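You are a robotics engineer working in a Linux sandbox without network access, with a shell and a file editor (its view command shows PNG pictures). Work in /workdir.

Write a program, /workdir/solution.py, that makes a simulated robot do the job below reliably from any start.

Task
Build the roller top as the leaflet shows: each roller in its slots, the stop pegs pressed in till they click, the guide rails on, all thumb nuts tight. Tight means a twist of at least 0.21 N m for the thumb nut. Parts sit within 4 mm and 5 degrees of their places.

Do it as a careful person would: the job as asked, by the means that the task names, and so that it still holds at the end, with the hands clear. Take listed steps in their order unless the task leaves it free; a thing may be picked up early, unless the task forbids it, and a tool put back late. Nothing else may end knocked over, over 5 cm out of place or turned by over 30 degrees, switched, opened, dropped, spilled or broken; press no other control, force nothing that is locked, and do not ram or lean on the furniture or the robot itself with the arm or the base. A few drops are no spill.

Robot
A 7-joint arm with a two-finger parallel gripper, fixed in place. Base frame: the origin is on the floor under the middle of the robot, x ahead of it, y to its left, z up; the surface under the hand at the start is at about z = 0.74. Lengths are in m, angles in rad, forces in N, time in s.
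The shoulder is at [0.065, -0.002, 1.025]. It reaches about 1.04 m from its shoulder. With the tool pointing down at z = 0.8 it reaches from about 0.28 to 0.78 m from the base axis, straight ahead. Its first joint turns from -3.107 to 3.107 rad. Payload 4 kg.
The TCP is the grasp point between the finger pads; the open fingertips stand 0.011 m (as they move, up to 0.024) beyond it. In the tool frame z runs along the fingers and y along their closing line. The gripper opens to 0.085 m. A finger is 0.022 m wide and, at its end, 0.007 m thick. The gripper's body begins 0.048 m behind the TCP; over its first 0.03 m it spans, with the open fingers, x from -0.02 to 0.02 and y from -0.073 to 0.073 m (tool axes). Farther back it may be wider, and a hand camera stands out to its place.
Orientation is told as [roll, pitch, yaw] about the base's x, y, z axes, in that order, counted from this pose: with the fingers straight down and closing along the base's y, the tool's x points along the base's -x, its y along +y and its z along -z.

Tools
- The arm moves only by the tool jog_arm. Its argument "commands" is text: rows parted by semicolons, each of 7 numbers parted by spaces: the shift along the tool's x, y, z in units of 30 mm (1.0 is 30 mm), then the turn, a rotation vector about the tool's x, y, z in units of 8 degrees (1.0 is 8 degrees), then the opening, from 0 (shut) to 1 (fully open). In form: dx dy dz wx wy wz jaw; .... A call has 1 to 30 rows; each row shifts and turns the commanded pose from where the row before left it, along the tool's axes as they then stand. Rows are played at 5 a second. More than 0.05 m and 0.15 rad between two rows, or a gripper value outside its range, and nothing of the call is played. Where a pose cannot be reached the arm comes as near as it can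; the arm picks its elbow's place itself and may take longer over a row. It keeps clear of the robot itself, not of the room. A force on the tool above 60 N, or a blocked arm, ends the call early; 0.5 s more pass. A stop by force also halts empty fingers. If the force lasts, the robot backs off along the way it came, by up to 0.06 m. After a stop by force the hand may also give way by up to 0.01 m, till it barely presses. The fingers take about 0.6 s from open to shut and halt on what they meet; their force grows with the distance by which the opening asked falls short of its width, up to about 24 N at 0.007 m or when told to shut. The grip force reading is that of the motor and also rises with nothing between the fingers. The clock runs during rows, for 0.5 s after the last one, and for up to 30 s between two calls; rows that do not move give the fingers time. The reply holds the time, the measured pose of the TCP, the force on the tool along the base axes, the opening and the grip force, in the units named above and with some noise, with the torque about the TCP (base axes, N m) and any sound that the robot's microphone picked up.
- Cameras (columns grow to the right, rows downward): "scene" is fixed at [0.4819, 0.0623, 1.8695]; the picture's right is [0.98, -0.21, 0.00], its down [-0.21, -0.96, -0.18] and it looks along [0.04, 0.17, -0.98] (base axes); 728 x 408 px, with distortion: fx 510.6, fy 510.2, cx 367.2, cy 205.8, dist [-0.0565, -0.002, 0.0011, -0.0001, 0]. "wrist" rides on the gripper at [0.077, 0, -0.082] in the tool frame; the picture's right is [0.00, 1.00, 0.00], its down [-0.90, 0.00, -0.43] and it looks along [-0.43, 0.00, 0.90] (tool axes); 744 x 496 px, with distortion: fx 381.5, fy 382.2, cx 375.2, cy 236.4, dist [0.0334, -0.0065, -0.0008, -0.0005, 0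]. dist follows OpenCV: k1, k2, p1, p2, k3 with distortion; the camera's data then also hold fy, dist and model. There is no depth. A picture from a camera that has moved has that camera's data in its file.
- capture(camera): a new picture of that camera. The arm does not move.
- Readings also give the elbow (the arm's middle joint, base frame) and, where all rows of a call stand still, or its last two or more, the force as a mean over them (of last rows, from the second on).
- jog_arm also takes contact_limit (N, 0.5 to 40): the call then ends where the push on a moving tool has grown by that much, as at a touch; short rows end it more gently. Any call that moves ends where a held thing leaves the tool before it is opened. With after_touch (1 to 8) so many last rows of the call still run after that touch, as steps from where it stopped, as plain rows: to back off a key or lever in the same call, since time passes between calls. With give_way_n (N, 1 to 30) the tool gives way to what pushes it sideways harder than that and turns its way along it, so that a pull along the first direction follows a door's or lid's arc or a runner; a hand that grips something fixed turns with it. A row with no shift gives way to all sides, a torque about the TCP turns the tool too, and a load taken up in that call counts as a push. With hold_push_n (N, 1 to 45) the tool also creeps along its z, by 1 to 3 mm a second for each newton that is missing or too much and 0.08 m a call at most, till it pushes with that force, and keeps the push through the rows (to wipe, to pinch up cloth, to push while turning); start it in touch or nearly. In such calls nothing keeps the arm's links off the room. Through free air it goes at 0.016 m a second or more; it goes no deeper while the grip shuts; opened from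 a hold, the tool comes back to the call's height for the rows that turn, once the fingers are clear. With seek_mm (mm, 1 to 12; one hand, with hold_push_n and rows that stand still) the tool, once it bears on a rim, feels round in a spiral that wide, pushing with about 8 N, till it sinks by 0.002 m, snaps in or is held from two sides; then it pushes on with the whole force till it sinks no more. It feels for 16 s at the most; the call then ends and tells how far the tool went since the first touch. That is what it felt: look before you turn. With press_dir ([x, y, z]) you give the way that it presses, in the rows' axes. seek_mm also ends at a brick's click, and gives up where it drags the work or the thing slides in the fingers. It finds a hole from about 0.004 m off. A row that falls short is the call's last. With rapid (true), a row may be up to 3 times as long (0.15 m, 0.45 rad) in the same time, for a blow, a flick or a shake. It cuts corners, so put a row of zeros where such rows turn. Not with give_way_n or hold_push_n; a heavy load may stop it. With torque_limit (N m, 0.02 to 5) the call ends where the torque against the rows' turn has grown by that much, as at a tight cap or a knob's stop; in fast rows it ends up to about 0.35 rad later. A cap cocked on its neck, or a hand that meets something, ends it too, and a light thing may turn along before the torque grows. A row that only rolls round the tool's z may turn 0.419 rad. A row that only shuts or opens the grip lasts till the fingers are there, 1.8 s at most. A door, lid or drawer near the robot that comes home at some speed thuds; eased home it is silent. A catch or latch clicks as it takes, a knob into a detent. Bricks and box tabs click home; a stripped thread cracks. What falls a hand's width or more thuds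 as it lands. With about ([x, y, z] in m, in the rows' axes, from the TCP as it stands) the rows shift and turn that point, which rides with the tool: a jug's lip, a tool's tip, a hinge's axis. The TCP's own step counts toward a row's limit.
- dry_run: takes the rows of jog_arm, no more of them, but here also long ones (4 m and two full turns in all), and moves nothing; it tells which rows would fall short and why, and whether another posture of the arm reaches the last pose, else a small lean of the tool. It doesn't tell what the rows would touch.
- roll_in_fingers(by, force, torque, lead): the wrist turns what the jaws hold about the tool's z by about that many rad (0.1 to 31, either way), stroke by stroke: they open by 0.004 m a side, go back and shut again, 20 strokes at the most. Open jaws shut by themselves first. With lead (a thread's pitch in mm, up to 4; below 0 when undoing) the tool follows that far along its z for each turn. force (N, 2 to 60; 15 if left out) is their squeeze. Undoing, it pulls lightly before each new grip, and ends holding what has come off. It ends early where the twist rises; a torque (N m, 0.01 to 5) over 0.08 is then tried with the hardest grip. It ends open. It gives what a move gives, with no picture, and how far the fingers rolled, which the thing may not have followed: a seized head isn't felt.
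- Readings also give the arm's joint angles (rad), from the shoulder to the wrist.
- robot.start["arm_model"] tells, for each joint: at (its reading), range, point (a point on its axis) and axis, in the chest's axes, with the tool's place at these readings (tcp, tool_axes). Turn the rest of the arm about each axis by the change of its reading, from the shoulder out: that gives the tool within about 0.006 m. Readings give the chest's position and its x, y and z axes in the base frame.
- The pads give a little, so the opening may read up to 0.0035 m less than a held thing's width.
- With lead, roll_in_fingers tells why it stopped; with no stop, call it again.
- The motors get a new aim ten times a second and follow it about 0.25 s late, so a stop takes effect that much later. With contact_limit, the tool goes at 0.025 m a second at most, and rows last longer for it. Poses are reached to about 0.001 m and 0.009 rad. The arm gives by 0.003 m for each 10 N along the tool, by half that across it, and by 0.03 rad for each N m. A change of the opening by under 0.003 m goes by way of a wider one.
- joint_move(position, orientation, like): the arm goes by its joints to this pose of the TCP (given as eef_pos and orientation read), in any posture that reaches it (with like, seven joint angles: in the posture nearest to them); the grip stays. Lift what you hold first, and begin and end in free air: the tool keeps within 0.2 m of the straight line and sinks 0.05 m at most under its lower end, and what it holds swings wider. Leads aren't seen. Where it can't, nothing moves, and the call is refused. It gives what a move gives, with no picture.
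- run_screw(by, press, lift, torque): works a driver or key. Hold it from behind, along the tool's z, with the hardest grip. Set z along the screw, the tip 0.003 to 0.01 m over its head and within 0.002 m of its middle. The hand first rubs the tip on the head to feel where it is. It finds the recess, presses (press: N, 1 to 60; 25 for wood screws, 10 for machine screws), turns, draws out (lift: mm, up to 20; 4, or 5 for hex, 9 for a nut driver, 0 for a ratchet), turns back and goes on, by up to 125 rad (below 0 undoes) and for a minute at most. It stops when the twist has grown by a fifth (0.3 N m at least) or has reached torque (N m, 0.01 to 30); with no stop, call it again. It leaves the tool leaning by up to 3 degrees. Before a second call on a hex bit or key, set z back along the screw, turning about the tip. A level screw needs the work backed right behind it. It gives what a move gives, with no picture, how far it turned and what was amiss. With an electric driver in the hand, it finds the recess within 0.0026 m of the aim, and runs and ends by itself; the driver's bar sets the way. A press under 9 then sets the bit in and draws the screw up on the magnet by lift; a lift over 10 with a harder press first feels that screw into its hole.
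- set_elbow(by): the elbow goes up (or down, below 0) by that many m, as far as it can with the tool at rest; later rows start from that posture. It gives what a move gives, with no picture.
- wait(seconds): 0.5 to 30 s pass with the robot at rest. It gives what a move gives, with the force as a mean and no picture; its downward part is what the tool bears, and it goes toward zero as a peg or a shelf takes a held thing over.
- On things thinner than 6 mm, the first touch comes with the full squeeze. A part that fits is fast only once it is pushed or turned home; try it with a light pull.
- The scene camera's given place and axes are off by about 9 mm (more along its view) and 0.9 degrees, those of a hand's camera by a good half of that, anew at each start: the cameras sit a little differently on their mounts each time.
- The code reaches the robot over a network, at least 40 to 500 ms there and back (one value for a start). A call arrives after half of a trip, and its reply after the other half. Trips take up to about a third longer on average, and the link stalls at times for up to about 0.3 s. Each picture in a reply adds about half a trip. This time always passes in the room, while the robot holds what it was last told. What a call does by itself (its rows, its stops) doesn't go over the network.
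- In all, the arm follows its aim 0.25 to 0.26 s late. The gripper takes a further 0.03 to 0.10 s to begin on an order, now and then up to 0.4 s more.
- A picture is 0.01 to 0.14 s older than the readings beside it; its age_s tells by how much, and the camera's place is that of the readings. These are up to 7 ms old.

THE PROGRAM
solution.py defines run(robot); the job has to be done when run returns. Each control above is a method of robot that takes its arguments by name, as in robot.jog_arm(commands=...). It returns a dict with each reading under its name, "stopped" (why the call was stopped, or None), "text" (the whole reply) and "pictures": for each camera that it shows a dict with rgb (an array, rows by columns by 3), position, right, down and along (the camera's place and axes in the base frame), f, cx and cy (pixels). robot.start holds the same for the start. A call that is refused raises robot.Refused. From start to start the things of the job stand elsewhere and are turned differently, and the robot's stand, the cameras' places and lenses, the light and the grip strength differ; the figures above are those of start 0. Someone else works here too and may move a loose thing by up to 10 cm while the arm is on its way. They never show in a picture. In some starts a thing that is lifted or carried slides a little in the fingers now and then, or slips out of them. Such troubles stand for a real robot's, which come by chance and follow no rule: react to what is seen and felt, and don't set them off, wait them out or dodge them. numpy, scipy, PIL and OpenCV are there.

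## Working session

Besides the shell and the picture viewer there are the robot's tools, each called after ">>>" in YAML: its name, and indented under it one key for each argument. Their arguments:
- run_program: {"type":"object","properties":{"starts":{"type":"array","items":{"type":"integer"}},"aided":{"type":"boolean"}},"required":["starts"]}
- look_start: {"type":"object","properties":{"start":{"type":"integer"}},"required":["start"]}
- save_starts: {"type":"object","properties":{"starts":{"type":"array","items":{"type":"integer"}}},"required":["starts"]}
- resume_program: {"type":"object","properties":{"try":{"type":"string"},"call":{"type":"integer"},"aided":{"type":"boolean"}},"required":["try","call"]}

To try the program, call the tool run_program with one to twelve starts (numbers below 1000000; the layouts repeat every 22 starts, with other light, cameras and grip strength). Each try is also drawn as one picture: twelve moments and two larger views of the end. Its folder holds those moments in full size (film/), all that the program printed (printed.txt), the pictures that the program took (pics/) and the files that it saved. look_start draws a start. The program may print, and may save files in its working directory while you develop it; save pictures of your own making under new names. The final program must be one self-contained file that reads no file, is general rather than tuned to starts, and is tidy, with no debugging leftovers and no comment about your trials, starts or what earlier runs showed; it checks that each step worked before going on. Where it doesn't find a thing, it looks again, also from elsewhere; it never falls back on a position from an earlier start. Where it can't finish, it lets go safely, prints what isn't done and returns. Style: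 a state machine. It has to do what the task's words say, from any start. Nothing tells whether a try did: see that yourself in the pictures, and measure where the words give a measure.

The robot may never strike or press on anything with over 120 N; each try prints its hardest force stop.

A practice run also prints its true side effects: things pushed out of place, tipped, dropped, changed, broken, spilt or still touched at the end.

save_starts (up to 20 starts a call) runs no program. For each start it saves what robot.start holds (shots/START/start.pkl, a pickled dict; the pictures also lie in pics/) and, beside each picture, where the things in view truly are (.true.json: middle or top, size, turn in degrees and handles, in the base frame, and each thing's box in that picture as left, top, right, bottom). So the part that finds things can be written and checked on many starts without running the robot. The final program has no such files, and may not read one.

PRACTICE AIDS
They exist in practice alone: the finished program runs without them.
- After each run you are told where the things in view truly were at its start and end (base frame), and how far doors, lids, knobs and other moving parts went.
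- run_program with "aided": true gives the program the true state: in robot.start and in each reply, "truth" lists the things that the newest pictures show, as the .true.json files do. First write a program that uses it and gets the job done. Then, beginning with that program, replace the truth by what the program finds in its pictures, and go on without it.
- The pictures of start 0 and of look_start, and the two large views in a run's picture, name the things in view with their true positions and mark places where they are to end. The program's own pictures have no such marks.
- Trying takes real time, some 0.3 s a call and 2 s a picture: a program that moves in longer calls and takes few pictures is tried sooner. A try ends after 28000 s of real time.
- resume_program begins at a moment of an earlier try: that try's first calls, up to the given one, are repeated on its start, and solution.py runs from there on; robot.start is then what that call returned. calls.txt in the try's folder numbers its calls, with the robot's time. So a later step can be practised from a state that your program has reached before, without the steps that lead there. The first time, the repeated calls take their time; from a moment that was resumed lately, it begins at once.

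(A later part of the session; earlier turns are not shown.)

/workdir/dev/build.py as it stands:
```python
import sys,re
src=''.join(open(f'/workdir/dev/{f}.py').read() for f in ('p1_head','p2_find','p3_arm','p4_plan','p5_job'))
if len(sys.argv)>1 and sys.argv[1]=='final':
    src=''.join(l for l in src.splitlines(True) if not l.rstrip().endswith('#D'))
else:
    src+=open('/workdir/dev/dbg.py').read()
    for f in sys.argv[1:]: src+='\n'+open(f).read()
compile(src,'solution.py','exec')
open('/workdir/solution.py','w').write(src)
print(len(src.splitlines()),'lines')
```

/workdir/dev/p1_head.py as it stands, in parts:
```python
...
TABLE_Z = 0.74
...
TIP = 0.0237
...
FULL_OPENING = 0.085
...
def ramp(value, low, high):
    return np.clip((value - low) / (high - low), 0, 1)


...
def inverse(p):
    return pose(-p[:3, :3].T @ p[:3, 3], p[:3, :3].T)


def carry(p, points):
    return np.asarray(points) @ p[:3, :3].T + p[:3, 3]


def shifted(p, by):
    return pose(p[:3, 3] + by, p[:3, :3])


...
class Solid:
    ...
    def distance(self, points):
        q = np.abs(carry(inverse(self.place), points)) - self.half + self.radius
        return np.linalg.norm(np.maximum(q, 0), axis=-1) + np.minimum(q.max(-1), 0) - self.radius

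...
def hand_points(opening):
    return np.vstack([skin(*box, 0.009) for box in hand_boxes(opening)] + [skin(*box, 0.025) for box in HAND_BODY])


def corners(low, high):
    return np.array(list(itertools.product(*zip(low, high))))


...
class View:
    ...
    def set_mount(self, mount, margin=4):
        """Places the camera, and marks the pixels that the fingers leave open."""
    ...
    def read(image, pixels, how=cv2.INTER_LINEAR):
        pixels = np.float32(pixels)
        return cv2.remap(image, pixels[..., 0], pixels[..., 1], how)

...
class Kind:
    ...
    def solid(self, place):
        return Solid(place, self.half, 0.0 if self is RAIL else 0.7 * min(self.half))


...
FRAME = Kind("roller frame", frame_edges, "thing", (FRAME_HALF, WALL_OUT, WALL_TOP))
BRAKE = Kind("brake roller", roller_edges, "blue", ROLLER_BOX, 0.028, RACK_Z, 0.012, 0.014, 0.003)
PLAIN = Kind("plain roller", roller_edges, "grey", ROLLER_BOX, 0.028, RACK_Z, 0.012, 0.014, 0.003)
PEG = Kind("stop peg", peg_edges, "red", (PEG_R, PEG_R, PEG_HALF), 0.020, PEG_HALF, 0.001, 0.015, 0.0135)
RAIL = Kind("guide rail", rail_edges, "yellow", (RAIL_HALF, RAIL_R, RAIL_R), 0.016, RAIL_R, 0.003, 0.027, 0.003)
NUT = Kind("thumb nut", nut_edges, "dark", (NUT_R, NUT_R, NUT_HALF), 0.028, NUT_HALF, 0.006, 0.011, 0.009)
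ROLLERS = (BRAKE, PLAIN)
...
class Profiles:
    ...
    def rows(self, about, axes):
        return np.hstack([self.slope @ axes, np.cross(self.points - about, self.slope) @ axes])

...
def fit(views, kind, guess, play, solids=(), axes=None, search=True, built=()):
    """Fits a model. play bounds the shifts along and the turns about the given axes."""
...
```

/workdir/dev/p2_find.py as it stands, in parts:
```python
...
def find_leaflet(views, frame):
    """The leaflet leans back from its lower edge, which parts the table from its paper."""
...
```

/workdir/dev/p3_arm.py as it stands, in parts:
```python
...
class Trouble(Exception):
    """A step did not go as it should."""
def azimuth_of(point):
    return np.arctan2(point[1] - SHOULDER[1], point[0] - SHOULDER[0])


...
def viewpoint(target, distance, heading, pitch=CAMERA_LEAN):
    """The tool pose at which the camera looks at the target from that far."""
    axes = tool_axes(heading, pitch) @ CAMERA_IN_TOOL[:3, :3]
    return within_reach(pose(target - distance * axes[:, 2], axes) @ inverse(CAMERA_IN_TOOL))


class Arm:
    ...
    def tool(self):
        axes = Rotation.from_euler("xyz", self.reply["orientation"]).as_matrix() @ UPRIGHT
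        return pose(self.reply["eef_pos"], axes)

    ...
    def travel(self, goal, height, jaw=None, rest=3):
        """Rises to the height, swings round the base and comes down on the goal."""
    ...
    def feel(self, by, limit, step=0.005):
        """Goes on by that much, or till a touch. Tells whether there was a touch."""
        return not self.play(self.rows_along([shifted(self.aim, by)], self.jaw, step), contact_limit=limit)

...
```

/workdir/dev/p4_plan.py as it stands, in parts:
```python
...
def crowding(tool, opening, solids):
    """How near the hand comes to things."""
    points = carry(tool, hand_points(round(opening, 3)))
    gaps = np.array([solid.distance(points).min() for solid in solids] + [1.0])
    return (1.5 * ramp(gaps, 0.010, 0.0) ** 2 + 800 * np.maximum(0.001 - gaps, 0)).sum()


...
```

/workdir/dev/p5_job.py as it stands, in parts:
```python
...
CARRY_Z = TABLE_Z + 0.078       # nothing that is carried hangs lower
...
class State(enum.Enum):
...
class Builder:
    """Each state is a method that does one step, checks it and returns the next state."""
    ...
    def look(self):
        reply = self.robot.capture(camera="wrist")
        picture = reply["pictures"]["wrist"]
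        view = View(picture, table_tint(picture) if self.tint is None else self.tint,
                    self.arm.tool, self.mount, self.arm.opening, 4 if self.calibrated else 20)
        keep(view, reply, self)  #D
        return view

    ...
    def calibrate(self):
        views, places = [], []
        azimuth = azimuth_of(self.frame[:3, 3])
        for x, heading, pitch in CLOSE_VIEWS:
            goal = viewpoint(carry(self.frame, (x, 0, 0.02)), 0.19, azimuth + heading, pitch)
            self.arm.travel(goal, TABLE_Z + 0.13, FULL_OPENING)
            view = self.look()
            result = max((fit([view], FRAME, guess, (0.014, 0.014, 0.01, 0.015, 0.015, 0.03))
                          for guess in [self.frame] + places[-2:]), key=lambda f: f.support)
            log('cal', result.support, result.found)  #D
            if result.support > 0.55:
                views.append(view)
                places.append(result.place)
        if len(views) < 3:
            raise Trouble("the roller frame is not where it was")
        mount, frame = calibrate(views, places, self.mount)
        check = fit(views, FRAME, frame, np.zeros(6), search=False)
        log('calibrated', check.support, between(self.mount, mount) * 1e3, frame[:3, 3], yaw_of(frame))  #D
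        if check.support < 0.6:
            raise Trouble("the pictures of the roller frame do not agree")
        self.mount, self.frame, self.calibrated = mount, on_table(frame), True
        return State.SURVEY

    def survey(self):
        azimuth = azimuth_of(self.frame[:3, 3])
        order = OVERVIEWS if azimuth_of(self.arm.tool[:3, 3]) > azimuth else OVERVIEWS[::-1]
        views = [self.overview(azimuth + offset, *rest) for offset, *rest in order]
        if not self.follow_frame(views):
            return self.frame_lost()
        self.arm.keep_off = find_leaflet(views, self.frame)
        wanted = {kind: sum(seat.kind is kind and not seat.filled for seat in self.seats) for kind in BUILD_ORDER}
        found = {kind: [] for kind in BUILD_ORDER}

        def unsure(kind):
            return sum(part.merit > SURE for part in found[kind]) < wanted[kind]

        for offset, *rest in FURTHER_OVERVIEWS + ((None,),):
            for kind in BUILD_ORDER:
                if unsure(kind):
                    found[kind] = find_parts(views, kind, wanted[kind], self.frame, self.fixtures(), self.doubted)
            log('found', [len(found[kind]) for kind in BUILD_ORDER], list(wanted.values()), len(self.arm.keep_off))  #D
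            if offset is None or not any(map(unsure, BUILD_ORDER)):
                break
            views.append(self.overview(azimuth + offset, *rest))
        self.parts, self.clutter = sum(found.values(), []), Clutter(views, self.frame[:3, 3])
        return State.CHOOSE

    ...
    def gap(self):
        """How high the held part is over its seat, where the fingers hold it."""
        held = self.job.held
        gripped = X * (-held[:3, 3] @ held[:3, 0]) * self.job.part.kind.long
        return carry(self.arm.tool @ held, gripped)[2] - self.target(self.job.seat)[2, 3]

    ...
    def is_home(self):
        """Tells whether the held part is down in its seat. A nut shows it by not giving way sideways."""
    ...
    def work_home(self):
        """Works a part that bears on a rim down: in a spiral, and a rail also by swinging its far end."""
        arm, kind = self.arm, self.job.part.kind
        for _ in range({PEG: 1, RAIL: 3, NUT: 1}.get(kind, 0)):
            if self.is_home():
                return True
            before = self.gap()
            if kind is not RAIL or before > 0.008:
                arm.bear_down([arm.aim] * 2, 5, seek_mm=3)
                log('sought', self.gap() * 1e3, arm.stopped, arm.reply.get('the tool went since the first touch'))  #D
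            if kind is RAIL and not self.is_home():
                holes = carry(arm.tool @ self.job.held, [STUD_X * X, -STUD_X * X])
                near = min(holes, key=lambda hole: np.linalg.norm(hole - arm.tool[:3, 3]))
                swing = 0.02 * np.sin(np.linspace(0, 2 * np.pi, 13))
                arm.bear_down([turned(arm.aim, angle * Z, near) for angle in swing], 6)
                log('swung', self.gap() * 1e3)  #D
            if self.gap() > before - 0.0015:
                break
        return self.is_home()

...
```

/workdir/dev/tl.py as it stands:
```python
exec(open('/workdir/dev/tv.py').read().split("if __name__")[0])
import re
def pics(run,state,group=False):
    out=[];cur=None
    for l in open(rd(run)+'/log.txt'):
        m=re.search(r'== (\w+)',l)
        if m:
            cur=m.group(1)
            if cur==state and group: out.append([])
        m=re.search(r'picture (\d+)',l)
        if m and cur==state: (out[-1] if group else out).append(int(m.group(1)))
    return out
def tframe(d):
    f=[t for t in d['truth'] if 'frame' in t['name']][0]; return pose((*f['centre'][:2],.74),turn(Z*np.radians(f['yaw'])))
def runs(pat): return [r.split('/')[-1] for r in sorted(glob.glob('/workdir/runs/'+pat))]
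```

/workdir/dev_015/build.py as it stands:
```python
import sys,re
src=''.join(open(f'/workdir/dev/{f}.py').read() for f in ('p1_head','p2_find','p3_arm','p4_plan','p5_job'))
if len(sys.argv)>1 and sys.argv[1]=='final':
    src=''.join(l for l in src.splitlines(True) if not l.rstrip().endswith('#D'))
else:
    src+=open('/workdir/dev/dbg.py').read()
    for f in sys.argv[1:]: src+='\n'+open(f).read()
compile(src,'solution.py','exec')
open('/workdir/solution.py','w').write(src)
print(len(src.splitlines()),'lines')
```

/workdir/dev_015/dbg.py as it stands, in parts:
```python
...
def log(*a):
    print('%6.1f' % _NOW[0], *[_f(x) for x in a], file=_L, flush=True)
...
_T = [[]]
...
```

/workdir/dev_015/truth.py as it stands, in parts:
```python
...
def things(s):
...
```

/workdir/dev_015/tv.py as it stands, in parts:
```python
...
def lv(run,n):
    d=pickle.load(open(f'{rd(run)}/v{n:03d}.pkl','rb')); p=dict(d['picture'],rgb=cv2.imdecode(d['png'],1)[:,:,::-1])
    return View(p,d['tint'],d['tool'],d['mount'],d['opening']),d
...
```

```bash
cd /workdir && grep -l "left the tool" runs/*/log.txt; for r in $(grep -l "left the tool" runs/*/log.txt); do echo $r; grep -B4 -m1 "left the tool" $r | cut -c1-200; done; echo; grep -h "held True" runs/01[457]*/log.txt | awk '{gsub(/[][]/,""); if ($6*$6+$8*$8>6 || $10*$10>900) print}' | cut -c1-150
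```

```text
runs/014_start1/log.txt
runs/015_start124/log.txt
runs/017_start137/log.txt
runs/014_start1/log.txt
 420.1 held False 0.8621 25 [1.58 0.4982 -1.76 -2.09 6.87 2.31] (true-est [11.10 10.00 -7.40] 63.00 6)
 420.1 frame 0.4739 109 [-1.29 -0.5422 -0 0 -0 -2.53]
 420.1 frame 0.4115 93 [-1.70 -0.0415 -0 -0 -0 -7.39]
 420.1 == FIND_FRAME (thumb nut the front left stud)
 426.2       .  [0.4348 -0.4161 1.11] e [0.8 0.8 -0.2 -3.00 -2.70 2.00] F [0.1 -0.4 -0.4] T [0.03 0.01 -0.02] o 0 13.80 thud stopped in row 24: the held thing left the tool; the commanded pose is now 
runs/015_start124/log.txt
 483.4       . {'contact_limit': 6} [0.3862 0.0453 0.7676] e [0 0.4 0.2 -2.10 0.3 -2.50] F [0.8 -0.6 -0.5] T [-0.02 -0.04 0.01] o 0.0341 0.1  
 484.5       .  [0.3861 0.0456 0.7674] e [-0.1 0.7 -0 4.70 -2.00 4.50] F [-0 0.2 0] T [0.02 -0.03 0] o 0.0159 42.60  
 485.8       .  [0.3863 0.0448 0.8031] e [0.1 -0.1 0.7 1.90 -1.70 4.50] F [0.2 -1.00 -1.00] T [-0.03 -0.1 0.02] o 0.0159 43.00  
 485.8 == ALIGN (guide rail the right wall)
 488.5       .  [0.4799 0.1965 0.8485] e [-16.80 -43.90 1.60 0.5 5.00 -37.10] F [-0.5 1.20 -0.2] T [-0.17 -0.12 0.02] o 0 34.20  stopped in row 11: the held thing left the tool; the commanded pose is 
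runs/017_start137/log.txt
 799.8       . {'contact_limit': 6} [0.4497 0.0259 0.7662] e [-0.8 -0.4 -1.80 0.8 4.80 1.00] F [-0.1 -0.3 0.6] T [0.02 0 0] o 0.034 0  
 801.1       .  [0.4499 0.0258 0.7666] e [-0.6 -0.5 -1.40 2.30 3.40 1.00] F [0.1 0.2 0.5] T [-0.05 -0.04 0.01] o 0.0161 38.40  
 803.5       . {'contact_limit': 8} [0.4502 0.0274 0.802] e [-0.3 1.10 -1.00 1.60 2.70 3.00] F [-1.20 0.4 -1.30] T [-0.05 -0.06 0.03] o 0.0161 38.70  
 803.5 == ALIGN (guide rail the right wall)
 805.8       .  [0.5052 0.0748 0.8444] e [-78.00 -98.40 -0.5 -0.6 2.20 53.80] F [-0.6 2.30 1.10] T [-0.13 -0.07 -0.05] o 0 30.00  stopped in row 7: the held thing left the tool; the commanded pose is 

 173.5 held True 0.8 28 -0.8306 0.1841 2.32 0.2477 29.97 0.3417 (true-est -0.6 0.4 2.80 39.00 0)
 162.3 held True 0.8529 29 2.29 0.1827 -2.61 1.11 138.87 0.0587 (true-est 1.80 0.6 -2.10 61.00 1)
 198.4 held True 0.8235 28 3.04 -0.0382 -3.06 -1.81 128.76 1.67 (true-est 4.00 3.70 -4.50 62.00 1)
 394.7 held True 0.7 21 6.78 0.727 -12.26 -1.29 154.86 -0.9101 (true-est 8.40 7.30 -8.10 63.00 3)
 466.7 held True 0.8529 29 1.89 0.5172 -3.75 0.3196 167.93 0.4352 (true-est 2.50 2.00 -3.70 -85.00 1)
 294.8 held True 0.7458 44 0.0258 0.1319 -1.30 0.0327 108.74 -5.94 (true-est -0.4 0.1 -0.3 -43.00 96)
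 334.3 held True 0.7885 41 0.1183 -0.2969 -0.3257 -0.1343 46.33 -2.39 (true-est 0.1 -0.2 1.40 -42.00 90)
 497.7 held True 0.9474 36 -1.67 0.1601 -1.92 2.32 7.95 -0.0625 (true-est 0.4 -0.3 2.10 -61.00 0)
 250.2 held True 0.8594 55 -0.9384 -0.0047 3.48 0.0022 4.21 0.1666 (true-est -0.1 -0.5 0.2 -52.00 89)
 838.5 held True 0.8718 34 -1.28 0.2948 2.35 -0.695 22.89 0.2393 (true-est -0.5 0.3 2.10 -86.00 1)
 421.1 held True 0.9286 39 -0.6244 0.167 8.82 -2.05 6.27 -0.0837 (true-est -0.1 -0 1.40 -141.00 2)
```

```bash
cd /workdir && cat > dev/slides.py <<'E'
import re,glob,sys,numpy as np
for f in sorted(glob.glob(f'/workdir/runs/{sys.argv[1]}/log.txt')):
    cur=None;n=0;k=0;out=[]
    for l in open(f):
        m=re.search(r'== (\w+) \((\w+ \w+)',l)
        if m:
            cur=m.group(2)
            if m.group(1)=='PICK': k=0
        if 'held True' in l:
            k+=1; n+=k==1
            v=np.array(re.search(r'\[(.*?)\]',l).group(1).split(),float)
            t=re.search(r'true-est \[(.*?)\] (\S+) (\S+)\)',l)
            if abs(v[0])>2 or abs(v[2])>2 or abs(v[4])>25: out.append(f"  lift {n} look {k} {cur} {l.split()[0]} x{v[0]:.1f} z{v[2]:.1f} ry{v[4]:.0f} err[{t.group(1) if t else ''}]")
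        if 'left the tool' in l and 'TROUBLE' in l: out.append(f"  lift {n+1} DROP {cur} {l.split()[0]}")
        if 'not where it was' in l: out.append('  '+l.strip())
    print(f.split('/')[-2],n); print('\n'.join(out)) if out else None
E
python3 dev/slides.py '01[57]*'
```

```text
015_start122 0
015_start123 10
015_start124 11
  lift 7 look 7 plain roller 294.8 x0.0 z-1.3 ry109 err[-0.4 0.1 -0.3]
  lift 8 look 1 plain roller 334.3 x0.1 z-0.3 ry46 err[0.1 -0.2 1.40]
  lift 12 DROP guide rail 488.5
015_start125 15
015_start126 15
  lift 7 look 2 plain roller 250.2 x-0.9 z3.5 ry4 err[-0.1 -0.5 0.2]
015_start127 15
015_start128 15
015_start129 15
015_start130 15
  lift 15 look 1 thumb nut 838.5 x-1.3 z2.4 ry23 err[-0.5 0.3 2.10]
015_start131 15
015_start132 15
015_start133 3
017_start122 7
017_start133 15
  543.2 TROUBLE the thumb nut is not where it was
  1284.2 TROUBLE the thumb nut is not where it was
017_start134 15
017_start135 15
017_start136 15
017_start137 15
  lift 11 DROP guide rail 805.8
017_start138 15
  947.9 TROUBLE the thumb nut is not where it was
017_start139 15
  lift 5 look 1 plain roller 187.5 x0.5 z2.4 ry10 err[-0.8 -0.2 -0.2]
  lift 12 look 1 thumb nut 421.1 x-0.6 z8.8 ry6 err[-0.1 -0 1.40]
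017_start140 15
017_start141 15
017_start142 15
  27.1 TROUBLE the roller frame is not where it was
  53.7 TROUBLE the roller frame is not where it was
  76.8 TROUBLE the roller frame is not where it was
017_start143 15
```

```bash
cd /workdir && cp -r dev dev_017 && python3 - <<'E'
import re
def sub(f,a,b,n=1):
    s=open(f).read(); assert s.count(a)>=1,(f,a); open(f,'w').write(s.replace(a,b) if n==0 else s.replace(a,b,n))
P='dev/p4_plan.py'
sub(P,'''    """How near the hand comes to things."""
    points = carry(tool, hand_points(round(opening, 3)))
    gaps = np.array([solid.distance(points).min() for solid in solids] + [1.0])
    return (1.5 * ramp(gaps, 0.010, 0.0) ** 2 + 800 * np.maximum(0.001 - gaps, 0)).sum()
''','''    """How near the hand comes to things. The fingertips count twice."""
    local = hand_points(round(opening, 3))
    points, tips = carry(tool, local), local[:, 2] > TIP - 0.006
    gaps = np.array([solid.distance(points) for solid in solids] + [np.ones(len(points))])
    gaps = np.r_[gaps.min(1), gaps[:, tips].min(1)]
    return (ramp(gaps, 0.010, 0.0) ** 2 + 600 * np.maximum(0.001 - gaps, 0)).sum()
''')
J='dev/p5_job.py'
sub(J,'''            result = max((fit([view], FRAME, guess, (0.014, 0.014, 0.01, 0.015, 0.015, 0.03))
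                          for guess in [self.frame] + places[-2:]), key=lambda f: f.support)
            log('cal', result.support, result.found)  #D
            if result.support > 0.55:
                views.append(view)
                places.append(result.place)
''','''            first = places[-1] if places else self.frame
            guesses = [first, self.frame] + [shifted(first, by) for by in corners(-np.full(3, 0.01), np.full(3, 0.01))]
            for guess in guesses:
                result = fit([view], FRAME, guess, (0.014, 0.014, 0.01, 0.015, 0.015, 0.03))
                log('cal', result.support, result.found)  #D
                if result.support > 0.62:
                    views.append(view)
                    places.append(result.place)
                    break
''')
sub(J,'''        for _ in range({PEG: 1, RAIL: 3, NUT: 1}.get(kind, 0)):
            if self.is_home():
                return True
            before = self.gap()
            if kind is not RAIL or before > 0.008:
''','''        for _ in range(1 if kind in (PEG, NUT) else 3):
            if self.is_home():
                return True
            before = self.gap()
            if kind in ROLLERS:
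                arm.feel(-Z * (before + 0.008), 6, 0.002)
                log('pushed', self.gap() * 1e3)  #D
            elif kind is not RAIL or before > 0.008:
''')
sub(J,'"""Works a part that bears on a rim down: in a spiral, and a rail also by swinging its far end."""','"""Works a part that bears on a rim down: a roller by a nudge, the rest in a spiral, a rail also by swinging."""')
sub(J,"self.arm.keep_off = find_leaflet(views, self.frame)","self.arm.keep_off = self.arm.keep_off or find_leaflet(views, self.frame)")
E
grep -h " cal " runs/01[57]*/log.txt | awk '{print $3}' | sort -n | tr '\n' ' '
cat > dev/t12.py <<'E'
exec(open('/workdir/dev/tl.py').read())
for r in ['017_start142','017_start138','017_start133']:
  for g in pics(r,'CALIBRATE',True):
    places=[];out=[]
    for n in g:
        v,d=lv(r,n); v.set_mount(d['mount'],20); frame=d['frame']
        first = places[-1] if places else frame
        t=time.time()
        for k,guess in enumerate([first, frame] + [shifted(first, by) for by in corners(-np.full(3, 0.01), np.full(3, 0.01))]):
            res = fit([v], FRAME, guess, (0.014, 0.014, 0.01, 0.015, 0.015, 0.03))
            if res.support>.62: places.append(res.place); break
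        out.append((k,round(res.support,2),round(time.time()-t,1)))
    print(r,out)
E
python3 dev/t12.py
```

```text
0.3692 0.3693 0.3721 0.3733 0.3779 0.4259 0.7366 0.746 0.755 0.7683 0.7784 0.7927 0.8058 0.8075 0.8085 0.81 0.8106 0.8141 0.8146 0.8161 0.8161 0.8165 0.8182 0.819 0.8191 0.8245 0.8259 0.8263 0.8264 0.827 0.8295 0.8314 0.8342 0.8364 0.84 0.8404 0.8408 0.8418 0.8434 0.8438 0.8438 0.8439 0.8449 0.8473 0.8473 0.8495 0.8525 0.8528 0.8531 0.8562 0.8562 0.8571 0.86 0.8621 0.8622 0.8629 0.8629 0.8636 0.8643 0.8643 0.8654 0.8655 0.8659 0.8677 0.8696 0.8696 0.8701 0.8705 0.8706 0.8738 0.875 0.8766 0.8768 0.8783 0.879 0.8792 0.8793 0.882 0.8821 0.883 0.8832 0.8841 0.8858 0.8918 0.8933 0.8944 0.8963 0.8968 0.8974 0.8985 0.8986 0.8995 0.9034 0.9038 0.9051 0.9054 0.9065 0.907 0.9078 0.908 0.9227 0.9231 0.9241 0.9363 017_start142 [(0, np.float64(0.88), 0.3), (6, np.float64(0.82), 1.8), (0, np.float64(0.75), 0.1), (0, np.float64(0.8), 0.2)]
017_start142 [(0, np.float64(0.88), 0.2), (6, np.float64(0.84), 1.3), (0, np.float64(0.74), 0.1), (0, np.float64(0.81), 0.2)]
017_start142 [(0, np.float64(0.9), 0.1), (6, np.float64(0.82), 1.3), (0, np.float64(0.74), 0.1), (0, np.float64(0.84), 0.1)]
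017_start142 [(0, np.float64(0.88), 0.1), (0, np.float64(0.83), 0.2), (0, np.float64(0.74), 0.2), (0, np.float64(0.83), 0.2)]
017_start138 [(0, np.float64(0.88), 0.2), (0, np.float64(0.85), 0.2), (0, np.float64(0.82), 0.2), (0, np.float64(0.8), 0.2)]
017_start133 [(0, np.float64(0.88), 0.1), (0, np.float64(0.76), 0.2), (0, np.float64(0.81), 0.2), (0, np.float64(0.77), 0.2)]
```

```bash
cd /workdir && cat > dev/x_drop.py <<'E'
_align = Builder.align
_cnt = {}
def _drop_align(self):
    arm, job, kind = self.arm, self.job, self.job.part.kind
    _cnt[kind] = _cnt.get(kind, 0) + 1
    rng = np.random.default_rng(int(abs(arm.tool[0, 3]) * 1e5))
    if not (kind in (PEG, NUT) or (kind is PLAIN and _cnt[kind] in (2, 5)) or (kind is BRAKE and _cnt[kind] == 2) or (kind is RAIL and (_cnt[kind] == 2 or rng.random() < 0.6))):
        return _align(self)
    play, frac = arm.play, rng.uniform(0.1, 0.95)
    def broken(rows, **limits):
        k = max(int(frac * (len(rows) - 3)), 2)
        play(rows[:k] + [(p, kind.width + 0.006) for p, _ in rows[k:k + 3]])
        arm.play = play
        raise Trouble('injected')
    arm.play = broken
    try:
        _align(self)
    except Trouble:
        pass
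    arm.aim = arm.tool
    point = (arm.tool @ job.held)[:3, 3]
    point[2] = TABLE_Z + 0.02
    log('DROPPED', kind.name, frac, point, carry(inverse(self.frame), point))
    arm.burden = arm.burden[:0]
    azimuth = azimuth_of(point)
    for h, pitch in ((-1.3, 0.1), (0, 0.75), (1.3, 0.1)):
        arm.travel(viewpoint(point, 0.3, azimuth + h, pitch), CARRY_Z + 0.08, FULL_OPENING)
        self.look()
    truth = self.robot.capture(camera='scene')['truth'] + _T[0]
    log('LANDED', [(np.array(t['centre']), t['yaw'], t.get('tilt')) for t in truth if t['name'] == kind.name])
    self.seats.remove(job.seat)
    self.job = None
    return State.CHOOSE
Builder.align = _drop_align
def _no_inspect(self): return State.CHOOSE
Builder.inspect = _no_inspect
_survey = Builder.survey
def _once(self):
    if getattr(self, '_surveyed', 0) > 1: return State.FINISH
    self._surveyed = getattr(self, '_surveyed', 0) + 1
    return _survey(self)
Builder.survey = _once
E
python3 dev/build.py dev/x_drop.py && python3 dev/undef.py | head
```

```text
1652 lines
unused local back hand_boxes
unused local s frame_solids
unused local own all_profiles
unused local span fit
unused local place find_frame
unused local kind open_seats
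unused local near work_home
unused: ['run', 'time']
unused methods: ['__init__', '__init__', '__init__', '__init__', 'find_frame', 'calibrate', 'choose', 'pick', 'press', 'screw', 'tighten', 'inspect', 'recover', 'put_back']
long lines [674, 709, 1224, 1242, 1334, 1517, 1533, 1594, 1599, 1600, 1601, 1617]
```

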